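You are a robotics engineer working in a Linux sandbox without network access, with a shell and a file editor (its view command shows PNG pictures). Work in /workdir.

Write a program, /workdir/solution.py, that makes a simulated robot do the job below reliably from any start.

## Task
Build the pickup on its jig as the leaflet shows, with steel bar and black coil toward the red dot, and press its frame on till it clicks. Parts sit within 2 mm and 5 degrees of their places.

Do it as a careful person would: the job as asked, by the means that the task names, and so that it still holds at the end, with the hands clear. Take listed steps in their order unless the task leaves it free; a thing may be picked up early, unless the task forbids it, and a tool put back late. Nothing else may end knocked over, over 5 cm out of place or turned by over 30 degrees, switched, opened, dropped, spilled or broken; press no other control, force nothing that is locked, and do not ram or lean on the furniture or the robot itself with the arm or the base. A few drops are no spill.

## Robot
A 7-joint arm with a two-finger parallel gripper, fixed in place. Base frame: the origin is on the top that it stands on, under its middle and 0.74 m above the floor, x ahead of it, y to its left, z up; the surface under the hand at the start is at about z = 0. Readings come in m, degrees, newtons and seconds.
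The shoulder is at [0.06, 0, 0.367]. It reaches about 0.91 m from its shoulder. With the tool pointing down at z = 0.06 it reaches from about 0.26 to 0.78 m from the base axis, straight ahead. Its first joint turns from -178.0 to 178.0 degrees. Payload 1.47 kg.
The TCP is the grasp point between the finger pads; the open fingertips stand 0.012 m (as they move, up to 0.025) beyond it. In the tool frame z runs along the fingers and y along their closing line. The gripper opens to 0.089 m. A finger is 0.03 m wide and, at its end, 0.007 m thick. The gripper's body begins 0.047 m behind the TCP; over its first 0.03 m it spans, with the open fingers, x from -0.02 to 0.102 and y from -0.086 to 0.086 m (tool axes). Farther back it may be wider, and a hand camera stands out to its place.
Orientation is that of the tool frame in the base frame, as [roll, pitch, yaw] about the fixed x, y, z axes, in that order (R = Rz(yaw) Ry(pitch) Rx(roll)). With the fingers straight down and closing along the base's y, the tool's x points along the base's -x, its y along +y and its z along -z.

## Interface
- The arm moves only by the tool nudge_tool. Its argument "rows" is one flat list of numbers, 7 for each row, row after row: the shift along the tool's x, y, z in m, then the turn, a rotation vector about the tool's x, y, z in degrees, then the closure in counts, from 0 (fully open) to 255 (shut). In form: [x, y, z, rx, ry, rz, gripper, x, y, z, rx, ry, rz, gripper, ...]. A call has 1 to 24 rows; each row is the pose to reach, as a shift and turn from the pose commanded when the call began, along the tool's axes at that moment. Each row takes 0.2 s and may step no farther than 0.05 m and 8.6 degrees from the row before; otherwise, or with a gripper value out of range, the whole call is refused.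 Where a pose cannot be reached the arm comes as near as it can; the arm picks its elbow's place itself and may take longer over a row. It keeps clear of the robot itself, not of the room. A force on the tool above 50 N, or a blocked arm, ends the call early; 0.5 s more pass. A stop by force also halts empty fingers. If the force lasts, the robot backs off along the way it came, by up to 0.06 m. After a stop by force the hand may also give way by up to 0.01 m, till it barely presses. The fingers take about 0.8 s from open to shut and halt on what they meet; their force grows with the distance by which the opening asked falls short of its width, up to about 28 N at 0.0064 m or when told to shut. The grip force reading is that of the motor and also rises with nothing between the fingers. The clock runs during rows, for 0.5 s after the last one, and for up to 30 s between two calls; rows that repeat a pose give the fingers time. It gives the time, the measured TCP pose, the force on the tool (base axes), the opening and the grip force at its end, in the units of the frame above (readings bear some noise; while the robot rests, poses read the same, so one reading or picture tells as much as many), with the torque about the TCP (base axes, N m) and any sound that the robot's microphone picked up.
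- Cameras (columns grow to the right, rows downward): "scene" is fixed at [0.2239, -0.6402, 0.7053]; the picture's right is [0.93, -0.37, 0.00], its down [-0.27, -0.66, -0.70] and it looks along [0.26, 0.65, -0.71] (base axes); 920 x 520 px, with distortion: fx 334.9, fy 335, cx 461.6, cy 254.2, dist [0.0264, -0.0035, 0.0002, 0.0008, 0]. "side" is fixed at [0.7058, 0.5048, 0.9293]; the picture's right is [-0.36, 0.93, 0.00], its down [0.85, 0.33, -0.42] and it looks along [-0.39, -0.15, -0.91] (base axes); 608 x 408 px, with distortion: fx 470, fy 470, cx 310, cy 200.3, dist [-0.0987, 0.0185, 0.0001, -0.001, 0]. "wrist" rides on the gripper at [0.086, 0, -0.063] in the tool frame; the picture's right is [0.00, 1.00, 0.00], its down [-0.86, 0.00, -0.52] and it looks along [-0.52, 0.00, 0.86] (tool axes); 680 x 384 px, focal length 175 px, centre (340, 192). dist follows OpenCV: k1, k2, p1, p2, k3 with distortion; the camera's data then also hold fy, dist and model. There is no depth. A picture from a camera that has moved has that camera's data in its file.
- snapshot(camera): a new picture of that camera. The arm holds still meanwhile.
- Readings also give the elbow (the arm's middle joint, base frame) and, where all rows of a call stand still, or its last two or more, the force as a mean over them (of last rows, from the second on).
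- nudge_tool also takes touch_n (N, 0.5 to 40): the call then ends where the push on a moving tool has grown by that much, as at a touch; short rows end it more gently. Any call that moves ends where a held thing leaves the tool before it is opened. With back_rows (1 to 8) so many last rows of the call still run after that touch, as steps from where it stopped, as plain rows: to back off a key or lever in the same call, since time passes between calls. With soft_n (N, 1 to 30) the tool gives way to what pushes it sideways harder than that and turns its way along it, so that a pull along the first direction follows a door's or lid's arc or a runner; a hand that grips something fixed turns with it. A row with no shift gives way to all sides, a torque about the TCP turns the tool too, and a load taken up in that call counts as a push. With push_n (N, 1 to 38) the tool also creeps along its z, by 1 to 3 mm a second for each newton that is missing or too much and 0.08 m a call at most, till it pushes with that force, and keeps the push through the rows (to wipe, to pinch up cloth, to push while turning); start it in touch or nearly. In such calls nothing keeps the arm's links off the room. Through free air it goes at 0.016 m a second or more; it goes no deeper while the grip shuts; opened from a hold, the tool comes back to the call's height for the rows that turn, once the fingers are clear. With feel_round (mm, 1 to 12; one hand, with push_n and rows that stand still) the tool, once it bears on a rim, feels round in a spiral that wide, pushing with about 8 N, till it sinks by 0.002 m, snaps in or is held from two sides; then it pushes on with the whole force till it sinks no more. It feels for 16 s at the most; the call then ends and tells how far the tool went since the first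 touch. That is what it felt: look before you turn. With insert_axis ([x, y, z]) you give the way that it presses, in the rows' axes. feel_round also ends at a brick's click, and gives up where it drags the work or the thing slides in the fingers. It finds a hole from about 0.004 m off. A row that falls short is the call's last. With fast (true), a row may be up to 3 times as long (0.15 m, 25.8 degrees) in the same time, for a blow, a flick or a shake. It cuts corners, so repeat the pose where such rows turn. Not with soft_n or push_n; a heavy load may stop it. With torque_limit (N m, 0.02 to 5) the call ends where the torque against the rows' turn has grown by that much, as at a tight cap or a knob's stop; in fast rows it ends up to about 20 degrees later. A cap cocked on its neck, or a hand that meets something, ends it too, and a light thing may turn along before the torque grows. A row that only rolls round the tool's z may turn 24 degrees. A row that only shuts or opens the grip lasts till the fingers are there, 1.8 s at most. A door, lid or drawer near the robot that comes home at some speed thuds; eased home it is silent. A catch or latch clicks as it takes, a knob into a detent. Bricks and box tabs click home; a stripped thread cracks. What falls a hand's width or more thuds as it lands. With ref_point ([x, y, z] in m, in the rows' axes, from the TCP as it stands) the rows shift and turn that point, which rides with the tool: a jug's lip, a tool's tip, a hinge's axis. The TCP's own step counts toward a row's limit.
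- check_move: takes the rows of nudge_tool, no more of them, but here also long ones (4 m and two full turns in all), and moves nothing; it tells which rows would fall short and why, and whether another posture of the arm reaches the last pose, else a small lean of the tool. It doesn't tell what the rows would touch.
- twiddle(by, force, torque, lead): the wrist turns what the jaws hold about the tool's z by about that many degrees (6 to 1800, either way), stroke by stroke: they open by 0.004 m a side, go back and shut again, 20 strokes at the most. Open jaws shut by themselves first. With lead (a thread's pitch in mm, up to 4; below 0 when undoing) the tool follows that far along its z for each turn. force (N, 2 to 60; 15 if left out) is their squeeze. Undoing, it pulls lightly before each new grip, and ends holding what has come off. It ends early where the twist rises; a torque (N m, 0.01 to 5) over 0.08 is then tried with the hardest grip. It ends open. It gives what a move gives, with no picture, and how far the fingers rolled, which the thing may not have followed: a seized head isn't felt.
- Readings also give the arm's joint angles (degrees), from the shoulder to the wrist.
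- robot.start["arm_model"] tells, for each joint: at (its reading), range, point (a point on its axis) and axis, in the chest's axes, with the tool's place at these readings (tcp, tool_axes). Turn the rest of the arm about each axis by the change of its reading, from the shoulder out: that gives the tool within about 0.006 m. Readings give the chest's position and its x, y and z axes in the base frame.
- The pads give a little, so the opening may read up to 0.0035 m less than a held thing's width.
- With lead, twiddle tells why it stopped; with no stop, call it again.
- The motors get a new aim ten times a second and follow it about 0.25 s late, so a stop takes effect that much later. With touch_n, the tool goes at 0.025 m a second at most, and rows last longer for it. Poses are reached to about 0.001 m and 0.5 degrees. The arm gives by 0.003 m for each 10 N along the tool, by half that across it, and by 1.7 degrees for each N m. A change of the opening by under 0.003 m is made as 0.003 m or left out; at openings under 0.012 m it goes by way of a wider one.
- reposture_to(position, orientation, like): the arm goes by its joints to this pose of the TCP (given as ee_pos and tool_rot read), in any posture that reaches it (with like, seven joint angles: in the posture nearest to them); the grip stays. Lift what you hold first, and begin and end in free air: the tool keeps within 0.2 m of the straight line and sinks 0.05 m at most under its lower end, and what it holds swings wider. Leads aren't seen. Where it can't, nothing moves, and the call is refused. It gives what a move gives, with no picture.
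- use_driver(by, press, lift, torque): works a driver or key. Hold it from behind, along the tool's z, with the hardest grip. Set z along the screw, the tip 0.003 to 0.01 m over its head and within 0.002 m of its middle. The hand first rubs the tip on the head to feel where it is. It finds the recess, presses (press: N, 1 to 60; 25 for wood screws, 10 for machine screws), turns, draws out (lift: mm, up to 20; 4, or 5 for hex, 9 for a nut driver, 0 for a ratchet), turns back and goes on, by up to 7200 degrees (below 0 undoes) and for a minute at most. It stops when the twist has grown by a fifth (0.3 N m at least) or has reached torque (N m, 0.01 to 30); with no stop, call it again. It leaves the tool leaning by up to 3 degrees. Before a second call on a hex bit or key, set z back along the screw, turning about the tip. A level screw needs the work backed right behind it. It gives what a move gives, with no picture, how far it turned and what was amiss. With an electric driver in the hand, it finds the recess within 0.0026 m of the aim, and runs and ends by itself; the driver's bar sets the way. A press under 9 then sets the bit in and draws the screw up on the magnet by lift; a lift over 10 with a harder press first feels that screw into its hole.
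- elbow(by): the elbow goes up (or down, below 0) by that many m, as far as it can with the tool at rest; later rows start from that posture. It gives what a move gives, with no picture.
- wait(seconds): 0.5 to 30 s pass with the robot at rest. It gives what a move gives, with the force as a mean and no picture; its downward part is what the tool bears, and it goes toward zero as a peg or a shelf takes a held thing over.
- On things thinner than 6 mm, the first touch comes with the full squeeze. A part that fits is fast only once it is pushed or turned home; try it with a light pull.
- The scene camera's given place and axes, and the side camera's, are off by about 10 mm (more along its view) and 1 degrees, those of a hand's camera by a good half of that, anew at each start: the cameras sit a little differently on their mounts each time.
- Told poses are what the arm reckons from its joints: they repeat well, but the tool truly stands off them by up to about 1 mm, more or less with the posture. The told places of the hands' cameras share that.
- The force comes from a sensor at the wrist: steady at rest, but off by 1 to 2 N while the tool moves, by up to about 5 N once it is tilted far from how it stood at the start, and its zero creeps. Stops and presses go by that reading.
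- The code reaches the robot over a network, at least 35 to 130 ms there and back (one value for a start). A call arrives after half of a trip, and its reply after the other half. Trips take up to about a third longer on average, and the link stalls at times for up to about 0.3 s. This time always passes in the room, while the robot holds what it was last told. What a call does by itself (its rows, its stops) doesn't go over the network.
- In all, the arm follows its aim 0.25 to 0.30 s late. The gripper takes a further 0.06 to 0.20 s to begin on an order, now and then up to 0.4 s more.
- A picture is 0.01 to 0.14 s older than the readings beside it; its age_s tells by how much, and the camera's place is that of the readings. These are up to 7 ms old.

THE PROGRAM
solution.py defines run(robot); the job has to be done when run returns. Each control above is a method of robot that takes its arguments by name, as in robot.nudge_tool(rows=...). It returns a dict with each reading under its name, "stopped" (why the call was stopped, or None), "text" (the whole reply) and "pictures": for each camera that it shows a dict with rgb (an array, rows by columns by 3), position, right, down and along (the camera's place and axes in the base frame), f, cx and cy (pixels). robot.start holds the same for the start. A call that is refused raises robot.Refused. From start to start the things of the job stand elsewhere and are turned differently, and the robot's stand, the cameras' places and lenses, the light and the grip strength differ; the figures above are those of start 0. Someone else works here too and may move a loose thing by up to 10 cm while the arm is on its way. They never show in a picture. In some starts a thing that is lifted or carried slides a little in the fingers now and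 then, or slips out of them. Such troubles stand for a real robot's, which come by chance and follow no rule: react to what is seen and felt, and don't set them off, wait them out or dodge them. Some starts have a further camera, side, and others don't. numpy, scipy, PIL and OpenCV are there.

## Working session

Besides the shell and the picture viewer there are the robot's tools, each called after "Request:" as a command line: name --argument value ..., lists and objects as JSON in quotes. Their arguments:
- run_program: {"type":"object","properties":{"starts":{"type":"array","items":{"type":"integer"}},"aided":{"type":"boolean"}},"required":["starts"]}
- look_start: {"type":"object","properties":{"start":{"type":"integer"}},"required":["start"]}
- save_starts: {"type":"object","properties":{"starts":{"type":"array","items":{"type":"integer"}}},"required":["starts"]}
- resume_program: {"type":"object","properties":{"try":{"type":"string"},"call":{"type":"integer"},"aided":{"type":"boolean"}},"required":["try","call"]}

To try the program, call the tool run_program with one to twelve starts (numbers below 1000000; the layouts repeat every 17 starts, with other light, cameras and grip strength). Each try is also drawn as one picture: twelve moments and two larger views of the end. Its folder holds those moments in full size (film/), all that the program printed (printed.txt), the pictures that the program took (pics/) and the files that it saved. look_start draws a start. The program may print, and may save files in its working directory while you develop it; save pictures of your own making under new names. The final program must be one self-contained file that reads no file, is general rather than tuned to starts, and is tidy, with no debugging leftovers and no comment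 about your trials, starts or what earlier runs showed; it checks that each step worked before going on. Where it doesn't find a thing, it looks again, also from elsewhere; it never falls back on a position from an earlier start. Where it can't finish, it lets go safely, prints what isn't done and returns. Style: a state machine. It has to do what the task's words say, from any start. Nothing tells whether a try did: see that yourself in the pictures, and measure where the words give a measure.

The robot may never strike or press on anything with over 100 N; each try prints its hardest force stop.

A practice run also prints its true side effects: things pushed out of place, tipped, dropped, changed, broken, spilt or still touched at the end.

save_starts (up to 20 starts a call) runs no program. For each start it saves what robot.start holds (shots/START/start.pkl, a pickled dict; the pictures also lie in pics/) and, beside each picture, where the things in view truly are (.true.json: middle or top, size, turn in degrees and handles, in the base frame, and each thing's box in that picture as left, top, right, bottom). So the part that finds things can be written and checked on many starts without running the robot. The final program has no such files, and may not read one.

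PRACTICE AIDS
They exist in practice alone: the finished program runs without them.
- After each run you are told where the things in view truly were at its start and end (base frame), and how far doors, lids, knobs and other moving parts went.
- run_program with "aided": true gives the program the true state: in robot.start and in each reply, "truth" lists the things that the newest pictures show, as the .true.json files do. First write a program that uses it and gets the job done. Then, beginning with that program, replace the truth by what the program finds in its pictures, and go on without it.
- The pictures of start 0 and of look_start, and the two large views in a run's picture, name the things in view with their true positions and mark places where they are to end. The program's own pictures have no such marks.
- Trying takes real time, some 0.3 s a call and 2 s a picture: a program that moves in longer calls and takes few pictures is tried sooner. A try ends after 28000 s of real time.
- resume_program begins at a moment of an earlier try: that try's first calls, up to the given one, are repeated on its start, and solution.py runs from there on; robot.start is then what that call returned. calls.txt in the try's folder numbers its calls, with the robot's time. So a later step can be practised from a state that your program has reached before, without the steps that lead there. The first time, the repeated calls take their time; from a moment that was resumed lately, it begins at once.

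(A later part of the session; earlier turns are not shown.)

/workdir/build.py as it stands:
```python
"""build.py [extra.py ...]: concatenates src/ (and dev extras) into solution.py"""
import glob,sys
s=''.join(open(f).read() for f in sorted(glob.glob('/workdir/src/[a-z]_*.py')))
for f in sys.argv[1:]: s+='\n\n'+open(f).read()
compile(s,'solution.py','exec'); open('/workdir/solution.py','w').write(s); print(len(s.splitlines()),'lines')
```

```bash
cd /workdir && python3 build.py && wc -l solution.py src/*.py && cat src/a_geometry.py src/b_shapes.py
```

```text
1947 lines
  1947 solution.py
   130 src/a_geometry.py
   206 src/b_shapes.py
   156 src/c_vision.py
   454 src/d_search.py
   200 src/e_hand.py
   384 src/f_plan.py
   417 src/g_build.py
  3894 total
"""Builds a humbucker pickup on its jig with a seven-joint arm and its wrist camera.

Lengths are in mm, angles in degrees, and poses are 4 x 4 matrices. The bench
frame is the jig's: x along the jig, y away from its red dot, z up from the mat.
"""
import itertools
from contextlib import suppress
from dataclasses import dataclass
from functools import cache

import cv2
import numpy as np
from numpy.linalg import inv, norm
from scipy.spatial.transform import Rotation


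# ---------------------------------------------------------------- geometry

def shift(x=0.0, y=0.0, z=0.0):
    pose = np.eye(4)
    pose[:3, 3] = x, y, z
    return pose


def turn(x=0.0, y=0.0, z=0.0):
    """A turn about the fixed x, y and z axes, in that order."""
    pose = np.eye(4)
    pose[:3, :3] = Rotation.from_euler("xyz", [x, y, z], degrees=True).as_matrix()
    return pose


HALF_TURN = turn(z=180)


def from_step(step):
    """The pose of six numbers: a shift and a rotation vector."""
    pose = shift(*step[:3])
    pose[:3, :3] = Rotation.from_rotvec(step[3:], degrees=True).as_matrix()
    return pose


def to_step(pose):
    return np.r_[pose[:3, 3], Rotation.from_matrix(pose[:3, :3]).as_rotvec(degrees=True)]


def placed(pose, position):
    pose = pose.copy()
    pose[:3, 3] = position
    return pose


def apply(pose, points):
    return np.asarray(points, float) @ pose[:3, :3].T + pose[:3, 3]


def unit(vectors):
    return vectors / (norm(vectors, axis=-1, keepdims=True) + 1e-12)


def wrap(angle):
    return (angle + 180.0) % 360.0 - 180.0


def heading_of(pose):
    return np.degrees(np.arctan2(pose[1, 0], pose[0, 0]))


def tilt_of(pose):
    """The angle between the pose's z axis and the vertical."""
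    return np.degrees(np.arccos(np.clip(pose[2, 2], -1.0, 1.0)))


def downward(position, heading, pitch=0.0):
    """A tool pose with the fingers down and the camera toward heading; pitch raises the camera."""
    return shift(*position) @ turn(x=180, z=heading) @ turn(y=pitch)


class Boxes:
    """A set of turned boxes."""

    SIGNS = np.array(list(itertools.product((-1.0, 1.0), repeat=3)))

    def __init__(self, centres, axes, halves):
        self.centres, self.axes, self.halves = centres, axes, halves

    @classmethod
    def spanning(cls, *spans):
        """Upright boxes, each given as (x0, x1, y0, y1, z0, z1)."""
        spans = np.array(spans, float).reshape(-1, 3, 2)
        return cls(spans.mean(2), np.tile(np.eye(3), (len(spans), 1, 1)), np.ptp(spans, axis=2) / 2)

    @classmethod
    def joined(cls, sets):
        sets = [cls.spanning(), *sets]
        return cls(*(np.concatenate([getattr(s, key) for s in sets]) for key in ("centres", "axes", "halves")))

    def __getitem__(self, index):
        return Boxes(self.centres[index], self.axes[index], self.halves[index])

    def at(self, pose):
        return Boxes(apply(pose, self.centres), pose[:3, :3] @ self.axes, self.halves)

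    def grown(self, margin):
        return Boxes(self.centres, self.axes, np.maximum(self.halves + margin, 0.01))

    def corners(self):
        return self.centres[:, None] + (self.SIGNS * self.halves[:, None]) @ self.axes.transpose(0, 2, 1)

    def hide(self, points, eye):
        """Whether a box lies between each point and the eye."""
        start = (points[None] - self.centres[:, None]) @ self.axes
        along = (eye - points)[None] @ self.axes + 1e-9
        low, high = (-self.halves[:, None] - start) / along, (self.halves[:, None] - start) / along
        enter, leave = np.minimum(low, high).max(2), np.maximum(low, high).min(2)
        return ((leave > np.maximum(enter, 0.0)) & (enter < 1.0)).any(0)

    def clearance(self, other, enough=30.0):
        """A lower bound of the distance to another set, by separating axes; below 0 if they overlap."""
        apart = other.centres[None] - self.centres[:, None]
        reach = norm(self.halves, axis=1)[:, None] + norm(other.halves, axis=1)[None]
        i, j = np.nonzero(norm(apart, axis=2) < reach + enough)
        if not len(i):
            return enough
        mine, theirs = self.axes[i].transpose(0, 2, 1), other.axes[j].transpose(0, 2, 1)
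        crossed = np.cross(mine[:, :, None], theirs[:, None]).reshape(-1, 9, 3)
        lines = np.concatenate([mine, theirs, unit(crossed)], axis=1)
        gaps = (np.abs(lines @ apart[i, j][..., None]) - np.abs(lines @ self.axes[i]) @ self.halves[i][..., None]
                - np.abs(lines @ other.axes[j]) @ other.halves[j][..., None])[..., 0]
        gaps[:, 6:][norm(crossed, axis=2) < 1e-3] = -np.inf
        return min(enough, gaps.max(1).min())


# ---------------------------------------------------------------- the things on the bench

UP = np.array([0.0, 0.0, 1.0])


def straight(start, end, spacing=3.0):
    """Samples of a straight edge, each a point and the edge's direction."""
    start, end = np.array(start, float), np.array(end, float)
    count = max(1, round(norm(end - start) / spacing))
    share = (np.arange(count) + 0.5)[:, None] / count
    return np.stack([start + share * (end - start), np.tile(unit(end - start), (count, 1))], axis=1)


def curved(x, y, z, radius, start=0.0, end=360.0):
    count = max(1, round(abs(end - start) / 360 * max(8, 2.5 * radius)))
    angles = np.radians(start + (end - start) * (np.arange(count) + 0.5) / count)
    outward = np.c_[np.cos(angles), np.sin(angles), np.zeros(count)]
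    return np.stack([[x, y, z] + radius * outward, np.cross(UP, outward)], axis=1)


def outline(x, y, z, radii=(0.0, 0.0), spacing=3.0):
    """A rectangle of half sizes x and y, anticlockwise, rounded by radii at its -x and +x ends."""
    back, front = (max(radius, 0.8) for radius in radii)
    runs = [straight((back - x, -y, z), (x - front, -y, z), spacing),
            straight((x - front, y, z), (back - x, y, z), spacing)]
    for side, radius, rounded in ((-1, back, radii[0]), (1, front, radii[1])):
        if y - radius > 1:
            runs.append(straight((side * x, side * (radius - y), z), (side * x, side * (y - radius), z),
                                 min(spacing, y / 2)))
        if rounded:
            first = 90 - 90 * side
            runs.append(curved(side * (x - radius), side * (y - radius), z, radius, first, first + 90))
            runs.append(curved(side * (x - radius), side * (radius - y), z, radius, first - 90, first))
    return np.concatenate(runs)


def between_faces(samples, first, second):
    """Edge samples with the normals of the two faces that meet there."""
    faces = [np.broadcast_to(face, (len(samples), 3))[:, None] for face in (first, second)]
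    return np.concatenate([samples, *faces], axis=1)


def drawn(*samples):
    """Edges that lie in an upward face."""
    return between_faces(np.concatenate(samples), UP, UP)


def rim(samples, face=UP):
    """Edges between a level face and the walls around it."""
    return between_faces(samples, face, np.cross(samples[:, 1], UP))


def prism(x, y, bottom, top, radii=(0.0, 0.0), spacing=3.0):
    edges = [rim(outline(x, y, top, radii, spacing)), rim(outline(x, y, bottom, radii, spacing), -UP)]
    if not any(radii):
        edges += [between_faces(straight((i * x, j * y, bottom + 1), (i * x, j * y, top - 1), min(spacing, 2.0)),
                                (i, 0, 0), (0, j, 0)) for i in (-1, 1) for j in (-1, 1)]
    return np.concatenate(edges)


def moved(edges, x=0.0, y=0.0):
    edges = edges.copy()
    edges[:, 0] += x, y, 0.0
    return edges


def overturned(edges, height):
    """The same edges on the underside of a thing of that height."""
    edges = edges * (1, 1, -1)
    edges[:, 0, 2] += height
    return edges


@dataclass(eq=False)
class Shape:
    """A thing's visible edges and the boxes that fill it, from the middle of its underside."""
    size: tuple
    edges: np.ndarray
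    boxes: Boxes


def jig_shape():
    marks = [curved(0, -36, 20, 8.9)] + [curved(x, y, 20, 3.6) for x in (-62, 62) for y in (-37, 37)]
    edges = [prism(74.65, 49.65, 0.9, 19.1, spacing=6), rim(outline(33.75, 15.6, 30.85)), drawn(*marks)]
    return Shape((150, 100, 32), np.concatenate(edges),
                 Boxes.spanning((-75, 75, -50, 50, 0, 20), (-34, 34, -16, 16, 20, 32)))


def rack_shape():
    edges = [prism(50, 125, 0, 6, spacing=6)]
    edges += [moved(prism(2.5, 120, 6, 16, spacing=6), x) for x in (-24, 24)]
    return Shape((100, 250, 16), np.concatenate(edges),
                 Boxes.spanning((-50, 50, -125, 125, 0, 6), (-26.5, -21.5, -120, 120, 6, 16),
                                (21.5, 26.5, -120, 120, 6, 16)))


def baseplate_shape():
    edges = [rim(outline(36.5, 21, 8.1, (3, 3))), rim(outline(34, 18.6, 10.6, (2, 2), spacing=6))]
    for side in (-1, 1):
        edges.append(drawn(straight((side * 43.5, -5, 1.6), (side * 43.5, 5, 1.6), 2),
                           *(straight((side * 38, y, 1.6), (side * 42.5, y, 1.6), 1.5) for y in (-6, 6))))
        edges.append(moved(rim(outline(1.2, 4.5, 12.8)), side * 31.2))
    posts = [(x - 1, x + 1, y - 1, y + 1, 10, 27) for x in (-20, 20) for y in (-9.5, 9.5)]
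    return Shape((73, 42, 10), np.concatenate(edges),
                 Boxes.spanning((-36.5, 36.5, -21, 21, 6, 10), (-43.5, -35, -6, 6, 0, 2), (35, 43.5, -6, 6, 0, 2),
                                (-32.4, -30, -4.5, 4.5, 10, 12.8), (30, 32.4, -4.5, 4.5, 10, 12.8), *posts))


def magnet_shape():
    return Shape((58, 10, 6), prism(29, 5, 0.4, 5.8), Boxes.spanning((-29, 29, -5, 5, 0, 6)))


def bar_shape():
    halves = np.concatenate([moved(prism(12.55, 3.8, 0.3, 6), x) for x in (-16.55, 16.55)])
    halves = halves[(np.abs(halves[:, 0, :2]) > (4.1, 2.0)).any(1)]
    top = np.concatenate([drawn(curved(-20, 0, 6, 1.4), curved(20, 0, 6, 1.4)),
                          rim(straight((3, 1.6, 6), (-3, 1.6, 6), 2)), rim(straight((-3, -1.6, 6), (3, -1.6, 6), 2))])
    return Shape((58, 7.5, 6), np.concatenate([halves, top, overturned(top, 6)]),
                 Boxes.spanning((-29, 29, -3.75, 3.75, 0, 6)))


def coil_shape(poles):
    """A coil whose pole pieces reach up to that height; its +x end is the round one."""
    holes = drawn(curved(-20, 0, 11, 1.4), curved(20, 0, 11, 1.4))
    winding = np.concatenate([straight((-27, 8.9, z), (24, 8.9, z)) for z in (1.7, 9.4)])
    screws = [straight((x + side, 0, 11.6), (x + side, 0, poles), 1.3) for x in range(-25, 26, 10) for side in (-2, 2)]
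    flank = between_faces(np.concatenate([winding, *(screws if poles > 12 else ())]), (0, 0.2, 0), (0, 0.2, 0))
    edges = [prism(33.6, 9.2, 0.7, 11, (5, 9.2)), holes, overturned(holes, 11), flank, flank * (1, -1, 1),
             drawn(*(curved(x, 0, poles, 2.15) for x in range(-25, 26, 10)))]
    return Shape((64, 18.4, 11), np.concatenate(edges),
                 Boxes.spanning((-32.3, 32.3, -9.2, 9.2, 0, 11), (-27, 27, -0.9, 0.9, 10, poles + 0.5)))


def plate_shape():
    holes = drawn(*(curved(x, -9.5, 2.9, 2.5) for x in range(-25, 26, 10)))
    return Shape((68, 37, 3), np.concatenate([prism(33.9, 18.5, 0.2, 2.9), holes, overturned(holes, 3)]),
                 Boxes.spanning((-34, 34, -18.5, 18.5, 0, 3)))


def frame_shape():
    edges = [rim(outline(36.5, 21.1, 24, (3.4, 3.4))), drawn(outline(31.3, 15.8, 24, (2, 2))),
             rim(outline(36.5, 21.1, 0.3, (3.4, 3.4), spacing=6), -UP),
             overturned(drawn(outline(34.3, 18.9, 0, (2, 2), spacing=6)), 0)]
    half = Boxes.spanning((-36.5, 36.5, 20, 21, 0, 24), (35.5, 36.5, -21, 21, 0, 24),
                          (-36.5, 36.5, 16, 21, 22, 24), (31.5, 36.5, -21, 21, 22, 24))
    return Shape((73, 42, 24), np.concatenate(edges), Boxes.joined([half, half.at(HALF_TURN)]))


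@dataclass(eq=False)
class Part:
    """A part of the pickup.

    seat is its place from the baseplate's underside, entry the height over it at which it hangs free, and
    proud how far it stands up till it is pressed. grips are those that leave room at the seat: the axis that
    the fingers close along, how far their middle lies from the part's, and their tips' height over its
    underside. lies are the rolls at which it can rest and looks different. clarity is the usual support of its
    edges, and tones are the ranges of its darkest and its brightest look, as shares of the jig's wood.
    """
    name: str
    shape: Shape
    seat: tuple
    entry: float
    grips: tuple
    lies: tuple
    clarity: float
    tones: tuple = ((0, 2), (0, 2))
    reversible: bool = True
    proud: float = 0.0


PALE, DARK, BLACK, STEEL = ((0.75, 2), (0, 2)), ((0, 0.45), (0, 0.52)), ((0, 0.5), (0, 0.75)), ((0.3, 0.7), (0.5, 2))
BASEPLATE = Part("baseplate", baseplate_shape(), (0, 0, 0), 14, (("y", 0, 3), ("y", -8, 3), ("y", 8, 3)), (0,), 0.40)
MAGNET = Part("magnet", magnet_shape(), (0, 0, 10.5), 20, (("y", 0, 2),), (0, 90), 0.48, DARK)
SPACER = Part("spacer", bar_shape(), (0, 9.5, 10.5), 20, (("x", 12, 1.3),), (0, 90), 0.40, PALE)
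KEEPER = Part("steel bar", bar_shape(), (0, -9.5, 10.5), 20, (("x", -12, 1.3),), (0, 90), 0.38, STEEL)
CREAM_COIL = Part("cream coil", coil_shape(11), (0, 9.5, 16.5), 14, (("x", 7, 2),), (0, 90, 180), 0.38, PALE,
                  reversible=False)
BLACK_COIL = Part("black coil", coil_shape(14.3), (0, -9.5, 16.5), 14, (("x", -7.5, 2),), (0, 90, 180), 0.29, BLACK,
                  reversible=False)
FACE_PLATE = Part("face plate", plate_shape(), (0, 0, 27.5), 9, (("x", 0, -4), ("x", 0, 0)), (0,), 0.42,
                  reversible=False)
FRAME = Part("frame", frame_shape(), (0, 0, 8.5), 27, (("y", 0, 12), ("y", -8, 12), ("y", 8, 12), ("x", 0, 12)),
             (0, 90, 180), 0.48, proud=1.3)
STEPS = (BASEPLATE, MAGNET, SPACER, KEEPER, CREAM_COIL, BLACK_COIL, FACE_PLATE, FRAME)
BASEPLATE_HEIGHT = 25.2
JIG, RACK = jig_shape(), rack_shape()
RACK_PLACES = (-170, 170)


@cache
def stack_shape(parts):
    """These parts together, each in its seat."""
    edges = [part.shape.edges.copy() for part in parts]
    for part, own in zip(parts, edges):
        own[:, 0] += part.seat
    return Shape(BASEPLATE.shape.size, np.concatenate(edges),
                 Boxes.joined(part.shape.boxes.at(shift(*part.seat)) for part in parts))


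def covers(upper, lower):
    """Whether one part lies over the middle of another in the stack."""
    if FRAME in (upper, lower):
        return upper is FRAME and lower is not FRAME
    return upper.seat[2] > lower.seat[2] and abs(upper.seat[1] - lower.seat[1]) < 12
```

```bash
cd /workdir && cat src/c_vision.py
```

```text
# ---------------------------------------------------------------- measuring in pictures

@dataclass(eq=False)
class Body:
    """A shape at a pose, which is in the tool frame if it is held; slack tells how unsure that pose is."""
    shape: Shape
    pose: np.ndarray
    slack: tuple = (0.0,) * 6
    held: bool = False

    @property
    def boxes(self):
        return self.shape.boxes.at(self.pose)

    @property
    def centre(self):
        return apply(self.pose, (0, 0, self.shape.size[2] / 2))


class View:
    """A wrist picture. tool is the hand's pose as it was taken, and mount the camera's in the hand."""

    MOUNT = shift(86.2, 0, -62.5) @ turn(y=-31.17) @ turn(z=90)
    SLACK = (0.4, 0.4, 0.4, 0.08, 0.08, 0.08)
    LAST_ROW = 328
    GAMMA = 1.7

    def __init__(self, picture, tool, mount, gap):
        self.rgb = picture["rgb"]
        self.image = self.rgb.astype(np.float32)
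        self.focal, self.middle = picture["f"], np.array([picture["cx"], picture["cy"]], float)
        self.told, self.tool, self.mount, self.gap = tool, tool, mount, gap

    @property
    def camera(self):
        return self.tool @ self.mount

    def project(self, points):
        local = apply(inv(self.camera), points)
        return self.middle + self.focal * local[..., :2] / np.maximum(local[..., 2:], 1.0)

    def on_level(self, pixels, height):
        """Where the rays of pixels come down to a height."""
        rays = np.c_[(pixels - self.middle) / self.focal, np.ones(len(pixels))] @ self.camera[:3, :3].T
        eye = self.camera[:3, 3]
        return eye + rays * ((height - eye[2]) / np.minimum(rays[:, 2], -0.02))[:, None]

    def pose_of(self, body):
        return self.tool @ body.pose if body.held else body.pose

    def shows(self, points, others=()):
        """Whether each point is in the picture and hidden neither by the fingers nor by other bodies."""
        pixels = self.project(points)
        inside = ((pixels > 5) & (pixels < (self.rgb.shape[1] - 6, self.LAST_ROW))).all(-1)
        screens = [finger_boxes(self.gap).grown(1.2).at(self.tool)]
        screens += [body.shape.boxes.grown(-0.9).at(self.pose_of(body)) for body in others]
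        return inside & ~Boxes.joined(screens).hide(points, self.camera[:3, 3])

    def visible_edges(self, body, others):
        pose, edges = self.pose_of(body), body.shape.edges
        sight = unit(apply(inv(pose), self.camera[:3, 3]) - edges[:, 0])
        edges = edges[(edges[:, 2:] @ sight[..., None]).max((1, 2)) > 0.12]
        return edges[self.shows(apply(pose, edges[:, 0]), others)]

    def find_edges(self, points, directions, reach):
        """Looks across each edge sample: gives the normal, the offset along it and the contrast found.

        The picture's gamma is undone, since with it blur would push edges toward their dark side.
        """
        pixels = self.project(points)
        along = unit(self.project(points + 0.1 * directions) - pixels)
        across = along[:, ::-1] * (1, -1)
        steps = np.arange(-reach - 1, reach + 1.01, 0.25)
        lines = pixels[:, None] + steps[:, None] * across[:, None]
        profile = sum(sample(self.image, lines + side * along[:, None], cv2.INTER_CUBIC) for side in (-0.7, 0, 0.7))
        profile = np.maximum(profile / 3, 0)
        level = profile.mean(1, keepdims=True) + 3
        profile = level / self.GAMMA * (profile / level) ** self.GAMMA
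        slope = norm(profile[:, 4:] - profile[:, :-4], axis=2)
        before, here, after, steps = slope[:, :-2], slope[:, 1:-1], slope[:, 2:], steps[3:-3]
        peaks = np.where((here >= before) & (here > after), here * np.exp(-0.5 * (steps / reach) ** 2), 0.0)
        best = np.arange(len(points)), peaks.argmax(1)
        fine = 0.5 * (before - after)[best] / ((before - 2 * here + after)[best] - 1e-9)
        return across, steps[best[1]] + 0.25 * np.clip(fine, -1, 1), np.where(peaks[best] > 0, here[best], 0.0)


def sample(image, pixels, method=cv2.INTER_LINEAR):
    pixels = pixels.astype(np.float32)
    return cv2.remap(image, pixels[..., 0], pixels[..., 1], method, borderMode=cv2.BORDER_REPLICATE)


def adjust(bodies, views, others=(), reaches=(4, 3, 2, 1.5, 1.2), mount_slack=(0.0,) * 6):
    """Moves bodies, views and the camera's mount, each within its slack, till the edges fit the pictures.

    Gives for each body the share of its visible edges that were found in place.
    """
    slack = np.concatenate([mount_slack, *(body.slack for body in bodies), *(View.SLACK for _ in views)])
    stiffness = 1 / np.maximum(slack, 1e-4) ** 2
    state = np.zeros(len(slack))
    first_mount, first_poses = views[0].mount, [body.pose for body in bodies]
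    for view in views:
        view.tool = view.told
    for reach in reaches:
        matrix, vector = np.diag(stiffness), -stiffness * state
        found, sought = np.zeros(len(bodies)), np.zeros(len(bodies))
        for (b, body), (v, view) in itertools.product(enumerate(bodies), enumerate(views)):
            edges = view.visible_edges(body, [*bodies, *others])
            if not len(edges):
                continue
            pose = view.pose_of(body)
            points = apply(pose, edges[:, 0])
            across, offset, contrast = view.find_edges(points, edges[:, 1] @ pose[:3, :3].T, reach)
            local = apply(inv(view.camera), points)
            pull = np.c_[across, -(across * local[:, :2]).sum(1) / local[:, 2]] * view.focal / local[:, 2:]
            pull = pull @ view.camera[:3, :3].T
            slopes = np.hstack([-wrench(view.camera, points, pull), wrench(pose, points, pull),
                                -wrench(view.tool, points, pull) * (not body.held)])
            weight = np.clip((contrast - 3) / 14, 0, 1) / (1 + (4 * offset / reach) ** 2) / 0.4 ** 2
            index = np.concatenate([6 * k + np.arange(6) for k in (0, 1 + b, 1 + len(bodies) + v)])
            matrix[np.ix_(index, index)] += slopes.T @ (slopes * weight[:, None])
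            vector[index] += slopes.T @ (weight * offset)
            found[b] += ((contrast > 5) & (np.abs(offset) < 0.6)).sum()
            sought[b] += len(edges)
        state += np.linalg.solve(matrix, vector)
        steps = [from_step(step) for step in state.reshape(-1, 6)]
        for body, pose, step in zip(bodies, first_poses, steps[1:]):
            body.pose = pose @ step
        for view, step in zip(views, steps[1 + len(bodies):]):
            view.tool, view.mount = view.told @ step, first_mount @ steps[0]
    return found / np.maximum(sought, 12)


def wrench(frame, points, pulls):
    """How far points move along their pulls for each mm and degree of a step of the frame that carries them."""
    pulls = pulls @ frame[:3, :3]
    return np.c_[pulls, np.radians(np.cross(apply(inv(frame), points), pulls))]


FINGER_BACK = Boxes.spanning((-15, 15, -6, 0, -44, 0)).at(shift(y=6.5) @ turn(x=16))


def tip_depth(gap):
    """How far the fingertips stand beyond the TCP at an opening."""
    return np.sqrt(55 ** 2 - (gap / 2 - 8.9) ** 2) - 29.6


def finger_boxes(gap):
    """Both fingers at an opening: three ever thicker sections and the slope of the back."""
    tip, inner = tip_depth(gap), gap / 2
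    sections = ((15, 7, tip - 18, tip), (16, 15, tip - 42, tip - 18), (20, 42, -77, tip - 42))
    steps = Boxes.spanning(*((-width, width, inner, inner + thickness, top, bottom)
                             for width, thickness, top, bottom in sections))
    finger = Boxes.joined([steps, FINGER_BACK.at(shift(0, inner, tip))])
    return Boxes.joined([finger, finger.at(HALF_TURN)])
```

```bash
cd /workdir && cat src/d_search.py
```

```text
# ---------------------------------------------------------------- searching in pictures

class EdgeMap:
    """The edges of a view that known bodies don't explain.

    Each pixel holds the edge's normal as a complex number of twice its angle, so that the edge's
    polarity drops out, and a weight: 0 where the view tells nothing, and less for what is far off.
    """

    def __init__(self, view, known=(), furniture=None):
        self.view, self.eye = view, view.camera[:3, 3]
        image = 12 * view.image ** 0.6
        image = 2 * image - image.mean(2, keepdims=True)
        normals = ((cv2.Sobel(image, -1, 1, 0) + 1j * cv2.Sobel(image, -1, 0, 1)) ** 2).sum(2) / 64
        power = np.abs(normals)
        ridges = cv2.morphologyEx(np.sqrt(power), cv2.MORPH_TOPHAT, np.ones((7, 7))) ** 2
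        normals *= ridges / (cv2.dilate(ridges, np.ones((3, 3))) + 30 + 6 * np.median(power)) / (power + 1e-6)
        self.fine = np.dstack([normals.real, normals.imag, np.ones_like(power)])
        self.weigh(self.in_sight(furniture))
        self.weigh(self.unexplained(known))

    def weigh(self, weight):
        self.fine *= weight[..., None]
        self.coarse = cv2.GaussianBlur(self.fine, (0, 0), 1.3) * np.float32([2.2, 2.2, 1.0])

    def in_sight(self, furniture):
        view, (rows, columns) = self.view, self.view.rgb.shape[:2]
        pixels = np.dstack(np.meshgrid(np.arange(1.5, columns, 4), np.arange(1.5, rows, 4)))
        ground = view.on_level(pixels.reshape(-1, 2), 0.0)
        weight = view.shows(ground) / (1 + (norm(ground - self.eye, axis=1) / (self.eye[2] + 90)) ** 4)
        if furniture is not None:
            weight *= ~furniture.grown(5).hide(ground, self.eye)
        return cv2.resize(weight.reshape(pixels.shape[:2]).astype(np.float32), (columns, rows))

    def unexplained(self, known):
        """A weight of 0 along those edges of known bodies that the picture does show."""
        view, weight = self.view, np.ones(self.fine.shape[:2], np.float32)
        for body in known:
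            edges = view.visible_edges(body, known)
            if len(edges):
                agreement, worth = self.response(edges, body.pose[None], self.coarse)
                edges = edges[agreement[0] >= 0.08 * worth[0]]
                ends = apply(body.pose, edges[:, :1] + np.array([[-3.5], [3.5]]) * edges[:, 1:2])
                cv2.polylines(weight, list(np.round(view.project(ends)).astype(np.int32)), False, 0.0, 2)
        return weight

    def blank(self, boxes):
        """Leaves out all that these boxes cover."""
        weight = np.ones(self.fine.shape[:2], np.float32)
        for corners in boxes.grown(2.0).corners():
            if apply(inv(self.view.camera), corners)[:, 2].min() > 15:
                cv2.fillConvexPoly(weight, cv2.convexHull(np.round(self.view.project(corners)).astype(np.int32)), 0.0)
        self.weigh(weight)

    def response(self, edges, poses, layers):
        """For a shape at each pose: how well its edges are borne out, and the weight of that, by edge sample."""
        points, directions, first, second = edges.astype(np.float32).transpose(1, 2, 0)
        local = (inv(self.view.camera) @ poses).astype(np.float32)
        eye = -np.einsum("nji,nj->ni", local[:, :3, :3], local[:, :3, 3])
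        facing = np.maximum(*(eye @ face - (points * face).sum(0) for face in (first, second)))
        x, y, z = (local[:, :3, :3] @ points + local[:, :3, 3:]).transpose(1, 0, 2)
        dx, dy, dz = (local[:, :3, :3] @ directions).transpose(1, 0, 2)
        z = np.maximum(z, 1.0)
        x, y = x / z, y / z
        dx, dy = dx - x * dz, dy - y * dz
        column, row = self.view.middle.astype(np.float32)
        focal = np.float32(self.view.focal)
        real, imag, weight = cv2.remap(layers, column + focal * x, row + focal * y, cv2.INTER_LINEAR).transpose(2, 0, 1)
        agreement = (real * (dy * dy - dx * dx) - imag * 2 * dx * dy) / (dx * dx + dy * dy + 1e-6)
        seen = facing > 0.12 * norm(eye, axis=1, keepdims=True)
        return np.minimum(agreement, weight) * seen, weight * seen

    def sightings(self, count, area, random):
        """Pairs of pixels that lie along unexplained edges over an area, the clearer edges more often."""
        normals = self.coarse[..., 0] + 1j * self.coarse[..., 1]
        rows, columns = np.nonzero(np.abs(normals) > 0.25 * self.coarse[..., 2] + 0.02)
        pixels, normals = np.c_[columns, rows].astype(float), normals[rows, columns]
        odds = np.abs(normals) ** 2 * (area(self.view.on_level(pixels, 10.0)) | area(self.view.on_level(pixels, 45.0)))
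        picks = np.repeat(np.arange(len(odds)), random.poisson(odds * count / max(odds.sum(), 20)))
        along = 1j * np.sqrt(normals[picks] / np.abs(normals[picks]))
        return pixels[picks], pixels[picks] + np.c_[along.real, along.imag]


def support(edges, poses, maps, fine=False, screens=None):
    """How well the pictures bear out a shape's edges at each pose: about 0 for none and 1 for all of them.

    An edge that no view shows, or that lies behind the screens, counts against the pose only a little.
    """
    found, sought = np.zeros((2, len(poses), len(edges)), np.float32)
    for edge_map in maps:
        agreement, weight = edge_map.response(edges, poses, edge_map.fine if fine else edge_map.coarse)
        if screens is not None:
            seen = ~np.array([screens.hide(apply(pose, edges[:, 0]), edge_map.eye) for pose in poses])
            agreement, weight = agreement * seen, weight * seen
        found += agreement
        sought += weight
    return found.sum(1) / (np.maximum(sought, 0.35 * sought.max(1, keepdims=True)) + 0.1).sum(1)


class Relief:
    """The heights of the known things over the mat, in cells of 1 mm."""

    CORNER = np.array([-300, -900])

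    def __init__(self, boxes):
        self.heights = np.zeros((1800, 1300), np.float32)
        for corners in sorted(boxes.corners(), key=lambda corners: corners[:, 2].max()):
            hull = cv2.convexHull(np.round(corners[:, :2] - self.CORNER).astype(np.int32))
            cv2.fillConvexPoly(self.heights, hull, float(corners[:, 2].max()))

    def under(self, points):
        cells = np.clip(np.round(points[..., :2] - self.CORNER).astype(int), 0, (1299, 1799))
        return self.heights[cells[..., 1], cells[..., 0]]

    def bearing(self, view, pixels, height, random):
        """For each pixel, the level of one of the surfaces on which a thing of that height could show there."""
        levels = np.arange(0, 65, 4)[:, None]
        heights = np.array([self.under(view.on_level(pixels, level + height)) for level in levels])
        choices = ((np.abs(heights - levels) <= 2) + random.random(heights.shape)).argmax(0)
        return heights[choices, np.arange(len(pixels))]


def roll_of(pose):
    """How a part lies: upright (0), on a side (90 or -90) or on its top (180)."""
    return 90 * round(np.degrees(np.arctan2(pose[2, 1], pose[2, 2])) / 90)


def footing(part, roll):
    """The middle of the face that a part lies on, as a pose in its frame, and its size as it lies."""
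    corners = apply(turn(x=roll), part.shape.boxes.corners().reshape(-1, 3))
    low, high = corners.min(0), corners.max(0)
    size = part.shape.size if roll % 180 == 0 else high - low
    return turn(x=-roll) @ shift(0, (low[1] + high[1]) / 2, low[2]), size


def grid(low, high):
    """Points that cover the rectangle between two corners, rim and all."""
    return itertools.product(*(np.linspace(low[k], high[k], 2 + int(high[k] - low[k]) // 6) for k in (0, 1)))


class Lie:
    """A part on one of its faces. Its states are rows of x, y, lift over what bears it, roll, pitch and heading."""

    SLOPES = np.array(list(itertools.product(range(-40, 41, 10), range(-36, 37, 6))), np.float32)

    def __init__(self, part, roll, relief):
        foot, self.size = footing(part, roll)
        self.part, self.relief, self.from_foot = part, relief, inv(foot)
        corners = part.shape.boxes.at(self.from_foot).corners()
        self.sole = np.array([(x, y, low[2]) for low, high in zip(corners.min(1), corners.max(1))
                              for x, y in grid(low, high) if np.median(high - low) > 5.1])

    def footprints(self, states):
        """The poses of the face that it lies on, and the points of its underside, at a height of 0."""
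        poses = np.tile(np.eye(4), (len(states), 1, 1))
        poses[:, :3, :3] = Rotation.from_euler("xyz", states[:, 3:], degrees=True).as_matrix()
        poses[:, :2, 3] = states[:, :2]
        return poses, self.sole @ poses[:, :3, :3].transpose(0, 2, 1) + poses[:, None, :3, 3]

    def poses(self, states):
        poses, points = self.footprints(states)
        poses[:, 2, 3] = (self.relief.under(points) - points[..., 2]).max(1) + states[:, 2]
        return poses @ self.from_foot

    def tipped(self, states):
        """Level states, each tipped so that its middle comes to rest as low as it can."""
        heights = self.relief.under(self.footprints(states)[1]) - self.sole[:, 2].astype(np.float32)
        uneven = np.ptp(heights + self.sole[:, 2], axis=1) > 1
        rises = (np.tan(np.radians(self.SLOPES)) @ (self.sole[:, 1::-1] * (1, -1)).T).astype(np.float32)
        middles = np.array([(heights[uneven] - rise).max(1) for rise in rises])
        states[uneven, 3:5] = self.SLOPES[(middles + 0.01 * norm(self.SLOPES, axis=1, keepdims=True)).argmin(0)]
        return states

    def guesses(self, maps, area, count, random):
        """States that put one of the long upper edges on an edge in a picture."""
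        length, breadth, height = self.size
        states = []
        for edge_map in maps:
            pixels, further = edge_map.sightings(count / len(maps), area, random)
            view, draws = edge_map.view, random.uniform(-1, 1, (3, len(pixels)))
            level = self.relief.bearing(view, pixels, height, random) + height + 20 * np.maximum(draws[0], 0)
            points = view.on_level(pixels, level)
            along = unit(view.on_level(further, level) - points)
            points += (along.T * draws[1] * length / 2 + np.cross(UP, along).T * np.sign(draws[2]) * breadth / 2).T
            headings = np.degrees(np.arctan2(along[:, 1], along[:, 0])) + 180 * random.integers(2, size=len(pixels))
            states.append(np.c_[points[:, :2], np.zeros((len(points), 3)), headings])
        states = np.concatenate(states)
        return np.concatenate([states[::3], self.tipped(states)])

    def climb(self, states, maps, random):
        """Improves each state by ever smaller random steps. Gives the states and their support."""
        edges = self.part.shape.edges
        edges = edges[::1 + len(edges) // 110]
        for scale in (1.0, 1.0, 0.8, 0.6, 0.5, 0.4, 0.3, 0.25, 0.2):
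            steps = random.normal(size=(len(states), 36, 6)) * scale * (4, 1.6, 2, 10, 5, 4)
            steps *= random.random(steps.shape) < 0.55
            steps[:, 0] = 0
            slide = (steps[..., 0] + 1j * steps[..., 1]) * np.exp(1j * np.radians(states[:, 5:]))
            steps[..., 0], steps[..., 1] = slide.real, slide.imag
            trials = (states[:, None] + steps).reshape(-1, 6)
            trials[:, 3:5] = trials[:, 3:5].clip(-48, 48)
            scores = support(edges, self.poses(trials), maps, fine=scale < 0.45) - 0.008 * np.abs(trials[:, 2])
            best = scores.reshape(len(states), -1).argmax(1) + 36 * np.arange(len(states))
            states, scores = trials[best], scores[best]
        return states, scores


def distinct(states, scores, count, spacing):
    """The best states that lie apart from each other."""
    kept = []
    for index in np.argsort(-scores)[:1500]:
        apart = states[kept] - states[index]
        if np.all(norm(apart[:, :2], axis=1) + np.abs(wrap(2 * apart[:, 5])) / 4 > spacing):
            kept.append(index)
            if len(kept) == count:
                break
    return kept


def shades(points, views, screens):
    """The middle red level at the points, for each near view that shows most of them."""
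    levels = []
    for view in views:
        eye = view.camera[:3, 3]
        seen = view.shows(points) & ~screens.hide(points, eye) & (norm(points - eye, axis=1) < 1.7 * eye[2])
        if seen.mean() > 0.5:
            levels.append(np.median(sample(view.image, view.project(points[seen])[None])[0, :, 0]))
    return np.array(levels)


class Search:
    """A search for loose parts in some views of the bench.

    What other loose parts cover is left out, unless the parts may be piled on each other.
    """

    def __init__(self, bench, views, area, piled=False):
        self.bench, self.views, self.area = bench, views, area
        self.furniture = bench.furniture()
        bodies = bench.bodies() if piled else bench.fixtures()
        self.maps = [EdgeMap(view, bodies, self.furniture) for view in views]
        self.known = [body.boxes for body in bodies]
        self.random = np.random.default_rng(len(views))
        for body in () if piled else bench.loose.values():
            self.settle(body)

    def settle(self, body):
        self.known.append(body.boxes)
        for edge_map in self.maps:
            edge_map.blank(body.boxes)

    def merit(self, part, pose, score):
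        """Above 0 if the part may be there: its edges' support, less for a tone that it shouldn't show."""
        foot, (length, breadth, height) = footing(part, roll_of(pose))
        points = apply(pose @ foot, outline(length / 2 - 4, breadth / 2 - 1.6, height, spacing=2)[:, 0])
        levels = shades(points, self.views, Boxes.joined([*self.known, self.furniture]).grown(-1)) / self.bench.wood
        extremes = np.array([levels.min(), levels.max()]) if len(levels) else np.array([0.6, 0.6])
        return score / part.clarity - 0.45 - 1.2 * np.abs(extremes - extremes.clip(*np.transpose(part.tones))).sum()

    def candidates(self, part, least=0.0):
        """Likely poses of a part, as pairs of merit and body, the best first. It may also lie astride the stack."""
        relief, base, found = Relief(Boxes.joined(self.known)), self.bench.base, []
        edges = part.shape.edges[::1 + len(part.shape.edges) // 50]
        astride = np.array([(*apply(base, (x, 0, 0))[:2], 0, 0, 0, heading_of(base)) for x in range(-48, 49, 3)])
        for roll in part.lies:
            lie = Lie(part, roll, relief)
            states = np.concatenate([lie.guesses(self.maps, self.area, 6000, self.random), lie.tipped(astride.copy())])
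            states = states[distinct(states, support(edges, lie.poses(states), self.maps), 18, 7)]
            states, scores = lie.climb(states, self.maps, self.random)
            kept = distinct(states, scores, 7, 12)
            for score, pose in zip(scores[kept], lie.poses(states[kept])):
                body = Body(part.shape, pose)
                merit = self.merit(part, pose, score) - 0.03 * (roll != 0) - 0.1 * self.bench.misses_at(part, body)
                if merit > least and self.area(body.centre[None]) and body.boxes.clearance(self.furniture, 1) > -3:
                    found.append((merit, body))
        return sorted(found, key=lambda entry: -entry[0])[:8]

    def examine(self, part, guesses):
        """Fits a part closely from each guess, every way round. Gives the best merit and its body."""
        turns = [turn()] + [HALF_TURN] * (not part.reversible)
        turns += [way @ turn(x=180) for way in turns if 180 in part.lies]
        middle, fits = shift(z=part.shape.size[2] / 2), []
        for guess, way in itertools.product(guesses, turns):
            body = Body(part.shape, guess @ middle @ way @ inv(middle), (2, 2, 2, 6, 4, 4))
            adjust([body], self.views, self.bench.bodies(without=part), reaches=(3, 2, 1.5, 1.2))
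            score, = support(part.shape.edges, body.pose[None], self.maps, True, Boxes.joined(self.known).grown(-1))
            fits.append((self.merit(part, body.pose, score), body))
        return max(fits, key=lambda fit: fit[0], default=(0.0, None))

    def bedded(self, part, pose):
        """A measured pose, made level if it is about that of the part lying flat on what is under it."""
        if 180 not in part.lies and roll_of(pose) % 360 >= 180:
            pose = pose @ shift(z=part.shape.size[2]) @ turn(x=180)
        lie = Lie(part, roll_of(pose), Relief(Boxes.joined(self.known)))
        centre = (pose @ shift(z=part.shape.size[2] / 2))[:3, 3]
        state = np.array([[*centre[:2], 0, 0, 0, heading_of(pose)]])
        level = lie.poses(state)[0]
        level[:2, 3] += (centre - apply(level, (0, 0, part.shape.size[2] / 2)))[:2]
        corners = part.shape.boxes.corners().reshape(-1, 3)
        doubt = 4.0 if np.ptp(lie.relief.under(lie.footprints(state)[1])) < 1 else 2.2
        return level if np.abs(apply(level, corners) - apply(pose, corners))[:, 2].max() < doubt else pose

    def find(self, parts):
        """The bodies of as many of the parts as are found. Large ones go first, since their rims look like bars."""
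        found = {}
        for group in ([part for part in parts if part.shape.size[1] > 30], parts, parts):
            group = [part for part in group if part not in found]
            for part, body in zip(group, best_choice([self.candidates(part) for part in group])[1]):
                if body:
                    found[part] = body
                    self.settle(body)
        return found


def best_choice(options, taken=()):
    """The greatest sum of merits, with one body or None from each list, such that no two bodies overlap."""
    if not options:
        return 0.0, []
    best, ceiling = (-1.0, []), sum(entries[0][0] for entries in options[1:] if entries)
    for merit, body in [*options[0], (0.0, None)]:
        if merit + ceiling > best[0] and not (body and any(overlap(body, other) for other in taken)):
            total, rest = best_choice(options[1:], (*taken, body) if body else taken)
            best = max(best, (merit + total, [body, *rest]), key=lambda entry: entry[0])
    return best


def overlap(first, second):
    """Whether two bodies stand in each other's place, seen from above."""
    columns = [Boxes(body.centre[None] * (1, 1, 0), turn(z=heading_of(body.pose))[None, :3, :3],
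                     np.array([[body.shape.size[0] / 2, body.shape.size[1] / 2, 20.0]])) for body in (first, second)]
    return columns[0].clearance(columns[1], 1) < 0.5


def clear_share(body, views, maps, others, edges_of=None):
    """The mean agreement of the pictures with a body's visible edges; edges_of may pick among them."""
    found = sought = 0.0
    for view, edge_map in zip(views, maps):
        edges = view.visible_edges(body, [body, *others])
        edges = edges_of(edges, view) if edges_of else edges
        if len(edges):
            agreement, weight = edge_map.response(edges, view.pose_of(body)[None], edge_map.fine)
            found, sought = found + agreement.sum(), sought + weight.sum()
    return found / (sought + 3)


def colour_share(part, body, under, views):
    """How much of a part's top looks unlike what it covers: the magnet and the steel bar are grey on brass,
    and the face plate is evenly brown on a cream and a black coil."""
    length, breadth, height = part.shape.size
    top = apply(body.pose, outline(length / 2 - 4, max(breadth / 2 - 3, 2), height)[:, 0])
    colours = [sample(view.image, view.project(top)[None])[0, view.shows(top, under)] for view in views]
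    if part is FACE_PLATE:
        reds = [np.log(colour[:, 0] + 1) for colour in colours if len(colour)]
        alike = [np.abs(red - np.median(red)) < 0.4 for red in reds]
    else:
        alike = [blue > 0.5 * red for red, _, blue in map(np.transpose, colours)]
    return sum(map(np.sum, alike)) / (sum(map(len, alike)) + 3)


def presence(part, body, under, views):
    """About 1 if the views show a part on the bodies under it, and about 0 or less if they don't.

    Its own edges count where those bodies don't explain them, and the edges that it should hide count against it.
    Parts that share most edges with their neighbours are also told by their colour.
    """
    own = clear_share(body, views, [EdgeMap(view, under) for view in views], under) / part.clarity
    cover, base = body.boxes.grown(-1), under[-1]
    hidden = clear_share(base, views, [EdgeMap(view) for view in views], under,
                         lambda edges, view: edges[cover.hide(apply(base.pose, edges[:, 0]), view.camera[:3, 3])])
    colour = colour_share(part, body, under, views) if part in (MAGNET, KEEPER, FACE_PLATE) else 0.0
    return max(own - 2 * hidden, 2 * colour - 1)


def find_in_hand(part, pose, view):
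    """The body of a held part, which may have slid and turned between the pads, and how clearly it shows.

    One view tells little of the distance, so a slide is taken to be downward where that fits as well.
    """
    pivot, maps = shift(*apply(pose, (0, 0, part.shape.size[2] / 2))), [EdgeMap(view)]
    odds = np.array((0.1, 0.1, 0.03, 0.03, 0.015, 0.03))
    slides = np.array(list(itertools.product(range(-6, 7, 2), [0], range(13), [0], range(-32, 33, 4), [0])))
    poses = np.array([pivot @ from_step(slide) @ inv(pivot) @ pose for slide in slides])
    scores = support(part.shape.edges, view.tool @ poses, maps) / part.clarity - norm(slides * odds, axis=1)
    fits = []
    for guess in (pose, *poses[np.argsort(-scores)[:6]]):
        body = Body(part.shape, guess, (0.5, 0.5, 1.5, 2, 2, 0.7), held=True)
        adjust([body], [view], reaches=(2, 1.5, 1.2, 1.2))
        score = clear_share(body, [view], maps, ()) / part.clarity
        fits.append((score - norm(odds * to_step(inv(pivot) @ body.pose @ inv(pose) @ pivot)), score, body))
    _, score, body = max(fits, key=lambda fit: fit[0])
    return body, score


def red_spots(view):
    """The middles of the patches that could be the jig's red dot, the reddest first."""
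    image = cv2.GaussianBlur(view.image, (0, 0), 0.7)
    redness, spots = image[..., 0] / (image[..., 1:].max(2) + 1) * (image[..., 0] > 50), []
    for least in (2.9, 2.3, 1.85, 1.5):
        _, _, stats, middles = cv2.connectedComponentsWithStats((redness > least).astype(np.uint8))
        middle, right, below = (view.on_level(middles + step, 20.0) for step in ((0, 0), (1, 0), (0, 1)))
        areas = stats[:, cv2.CC_STAT_AREA] * norm(np.cross(right - middle, below - middle), axis=1)
        spots += [spot for spot in middle[(areas > 110) & (areas < 500) & (norm(middle, axis=1) < 950)]
                  if all(norm(spot - known) > 4 for known in spots)]
    return spots


def find_jig(view):
    """The jig's pose from its red dot and the edges around it, or None."""
    poses = np.array([shift(x, y) @ turn(z=heading) @ shift(y=36)
                      for x, y, _ in red_spots(view) for heading in range(0, 360, 2)])
    if not len(poses):
        return None
    edges = np.concatenate([JIG.edges, *(moved(RACK.edges[::4], x) for x in RACK_PLACES)])
    scores = support(edges, poses, [EdgeMap(view)])
    return poses[scores.argmax()] if scores.max() > 0.15 else None


def fit_jig(guess, views):
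    """The jig's pose and the camera's mount that fit views from several sides, and the share of edges found.

    The camera is first shifted in the hand till the sightings of the red dot come together.
    """
    dot = apply(guess, (0, -36, 20))
    matrix, vector = [np.eye(5) / 8], [np.zeros(5)]
    for view in views:
        for spot in [spot for spot in red_spots(view) if norm(spot - dot) < 45][:1]:
            ray = spot - view.camera[:3, 3]
            slide = (np.eye(3) - np.outer(ray / ray[2], UP)) @ view.camera[:3, :3]
            matrix.append(np.c_[np.eye(2), -slide[:2]] * 200 / norm(ray))
            vector.append((spot - dot)[:2] * 200 / norm(ray))
    x, y, *offset = np.linalg.lstsq(np.concatenate(matrix), np.concatenate(vector), rcond=None)[0]
    for view in views:
        view.mount = view.mount @ shift(*offset)
    return refit_jig(shift(x, y) @ guess, views, (8, 6, 4, 3, 3, 2, 1.5, 1.2))


def refit_jig(pose, views, reaches):
    jig = Body(JIG, pose, (10, 10, 0, 0, 0, 3))
    share, = adjust([jig], views, reaches=reaches, mount_slack=(6, 6, 6, 0.7, 0.7, 0.7))
    return jig.pose, views[0].mount, share


def find_leaflet(frame, views):
    """The pose of the leaflet's sheet, which leans back from a line behind the jig, or None."""
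    maps = [EdgeMap(view) for view in views]
    foot = straight((-210, 0, 0), (210, 0, 0), 8)
    sides = [straight((x, 0, 0), (x, 200, 0), 8) for x in (-210, 210)]
    poses = np.array([frame @ shift(0, y) @ turn(x=63, z=yaw) for y in range(130, 300, 3) for yaw in range(-14, 15)])
    poses = poses[np.argsort(-support(drawn(foot[8:-8]), poses, maps))[:25]]
    poses = np.array([pose @ shift(x) for pose in poses for x in range(-120, 121, 3)])
    scores = support(drawn(foot, *sides), poses, maps)
    return poses[scores.argmax()] if scores.max() > 0.2 else None
```

```bash
cd /workdir && cat src/e_hand.py
```

```text
# ---------------------------------------------------------------- the arm

OPEN = 88.8
SHOULDER = np.array([60.0, 0.0, 367.0])
ELBOW_ROOM = 215.0


class Setback(Exception):
    """A step went wrong, so that the bench has to be looked at afresh."""


class Cramp(Setback):
    """The arm, in the posture that it had, couldn't get to a goal."""

    def __init__(self, goal):
        super().__init__("the arm is cramped")
        self.goal = goal


def bearing_of(pose):
    x, y, _ = pose[:3, 3] - SHOULDER
    return float(np.degrees(np.arctan2(y, x)))


def wrist_roll(pose):
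    """About the angle of the last joint at a pose."""
    return float(wrap(bearing_of(pose) - heading_of(pose)))


def wrist_of(pose):
    """Where the wrist lies from the shoulder at a pose of the tool, with the elbow up."""
    axis = pose[:3, 2]
    flange = pose[:3, 3] - 247 * axis - SHOULDER
    inward = -flange * (1, 1, 0)
    return flange + 76 * unit(inward - axis * (inward @ axis))


def reachable(pose):
    """Whether the arm gets to a pose with its elbow up and no joint at its limit."""
    wrist = wrist_of(pose)
    return norm(wrist[:2]) > 135 and 180 < norm(wrist) < 641 and abs(wrist_roll(pose)) < 158


def eased(pose, *ends):
    """A pose drawn outward till the wrist has room from the shoulder; less so near the ends of its move."""
    wrist = wrist_of(pose)
    room = min([ELBOW_ROOM, *(norm(wrist_of(end)) + 0.3 * norm((pose - end)[:3, 3]) for end in ends)])
    lack = np.sqrt(max(room ** 2 - wrist[2] ** 2, 0)) - norm(wrist[:2])
    return shift(*max(lack, 0) * unit(wrist[:2])) @ pose


def raised(pose, height):
    return placed(pose, (*pose[:2, 3], max(pose[2, 3], height)))


def overhead(pose):
    """The same attitude of the tool high over everything, at the same bearing."""
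    return eased(placed(pose, apply(shift(SHOULDER[0]) @ turn(z=bearing_of(pose)), (370, 0, 420))))


def lean_and_heading(pose):
    """A tool pose as a lean (a level rotation vector) after a heading that the last joint can follow."""
    axis = np.cross(-UP, pose[:3, 2])
    lean = unit(axis) * (180 - tilt_of(pose))
    upright = from_step(np.r_[0, 0, 0, -lean]) @ pose
    return lean, bearing_of(pose) - wrap(bearing_of(pose) - heading_of(upright))


def glide(start, goal, stride):
    """Poses from one to another that turn the way round that the last joint allows."""
    first, last = (np.r_[pose[:3, 3], np.hstack(lean_and_heading(pose))] for pose in (start, goal))
    change = last - first
    count = int(max(norm(change[:3]) / stride, (norm(change[3:6]) + abs(change[6])) / 8)) + 1
    states = [first + change * k / count for k in range(1, count + 1)]
    return [from_step(state[:6]) @ turn(x=180, z=state[6]) for state in states] if norm(change) > 0.01 else []


def between(start, goal, stride):
    """Poses on the straight way from one to another, a row apart."""
    step = to_step(inv(start) @ goal)
    count = int(max(norm(step[:3]) / stride, norm(step[3:]) / 8.2)) + 1
    return [start @ from_step(step * k / count) for k in range(1, count + 1)]


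class Hand:
    """The robot's controls, in mm and poses.

    aim is where the last order takes the tool, and pose where it was read.
    """

    def __init__(self, robot):
        self.robot = robot
        self.mount = View.MOUNT
        self.closure = 0
        self.clicked = False
        self.read(robot.start)
        self.aim = self.pose

    @property
    def twist(self):
        """How far the shoulder or the forearm is turned out of the plain posture."""
        return max(abs(wrap(self.joints[0] - bearing_of(self.pose))), abs(self.joints[4]))

    @property
    def pinches(self):
        """Whether something keeps the fingers from the opening asked."""
        return self.gap > OPEN * (1 - self.closure / 255) + 3

    def read(self, reply):
        self.pose = shift(*np.multiply(reply["ee_pos"], 1000)) @ turn(*reply["tool_rot"])
        self.gap = 1000 * reply["finger_gap"]
        self.force = np.array(reply["contact_force"], float)
        self.joints = reply["joint angles"]
        self.clicked |= any(sound in str(reply.get("heard")) for sound in ("snap", "click"))
        return reply

    def follow(self, stops, stride=48.0, **options):
        """Goes through some poses. A touch that was asked for ends the move; any other stop is a setback."""
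        poses = [pose for leg in itertools.pairwise([self.aim, *stops]) for pose in between(*leg, stride)]
        for start in range(0, len(poses), 20):
            leg = poses[start:start + 20]
            steps = [to_step(inv(self.aim) @ pose) for pose in leg]
            rows = [float(value) for step in steps for value in (*step[:3] / 1000, *step[3:], self.closure)]
            reply = self.read(self.robot.nudge_tool(rows=rows, **options))
            stopped = reply["stopped"]
            self.aim = self.pose if stopped else leg[-1]
            if "out of reach" in reply["text"] or "blocked" in str(stopped):
                self.rest()
                raise Cramp(stops[-1])
            if stopped and "touch_n" not in options:
                raise Setback(stopped)
            if stopped:
                break

    def line_to(self, pose, stride, **options):
        self.follow([pose], stride, **options)

    def rise(self, distance, stride=10.0, **options):
        self.line_to(shift(z=distance) @ self.aim, stride, **options)

    def lift_to(self, height, stride):
        self.follow([eased(pose, self.aim) for pose in glide(self.aim, raised(self.aim, height), stride)])

    def open_to(self, gap):
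        closure = int(np.clip(round(255 * (1 - gap / OPEN)), 0, 255))
        if closure != self.closure:
            self.closure = closure
            self.follow([self.aim])

    def rest(self):
        """Waits till the arm has stopped creeping."""
        for _ in range(5):
            before = self.pose
            self.read(self.robot.wait(seconds=0.5))
            if norm(self.pose[:3, 3] - before[:3, 3]) < 0.15:
                break
        self.aim = self.pose

    def settle(self, goal):
        """Goes to a pose close by and works off what the servos leave."""
        for _ in range(4):
            self.line_to(goal, stride=10)
            self.rest()
            error = to_step(inv(goal) @ self.pose)
            if norm(error[:2]) < 0.25 and abs(error[5]) < 0.2:
                return
        if norm(error) > 3:
            raise Setback("the hand doesn't get to its place")

    def look(self):
        self.rest()
        return View(self.robot.snapshot(camera="wrist")["pictures"]["wrist"], self.pose, self.mount, self.gap)

    def unwind(self, goal):
        """Rises over everything and goes to a high pose by the joints, into the plain posture with the elbow up.

        Where the arm finds no way to that pose, it takes the same place with the tool turned otherwise.
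        """
        self.lift_to(140, stride=30)
        self.line_to(overhead(self.aim) @ turn(z=-self.joints[6] / 4), stride=45)
        for pose in (goal, *(downward(goal[:3, 3], bearing_of(goal) + swing) for swing in (0, 90, -90))):
            with suppress(self.robot.Refused):
                self.read(self.robot.reposture_to(
                    position=list(pose[:3, 3] / 1000),
                    orientation=list(Rotation.from_matrix(pose[:3, :3]).as_euler("xyz", degrees=True)),
                    like=[bearing_of(pose), 0, 0, 120, 0, 60, wrist_roll(pose)]))
                break
        self.rest()

    def bear_down(self, most, depth):
        """Pushes down ever harder till it clicks, giving way to what pushes the tool aside."""
        top = self.pose[2, 3]
        for _ in range(16):
            if self.clicked or self.force[2] > most or top - self.pose[2, 3] > depth:
                break
            self.line_to(shift(*np.clip(0.2 * self.force[:2], -1.0, 1.0), -1.5) @ self.aim, stride=1.0)
        with suppress(Setback):
            self.line_to(shift(z=0.5) @ self.pose, stride=3.0)
```

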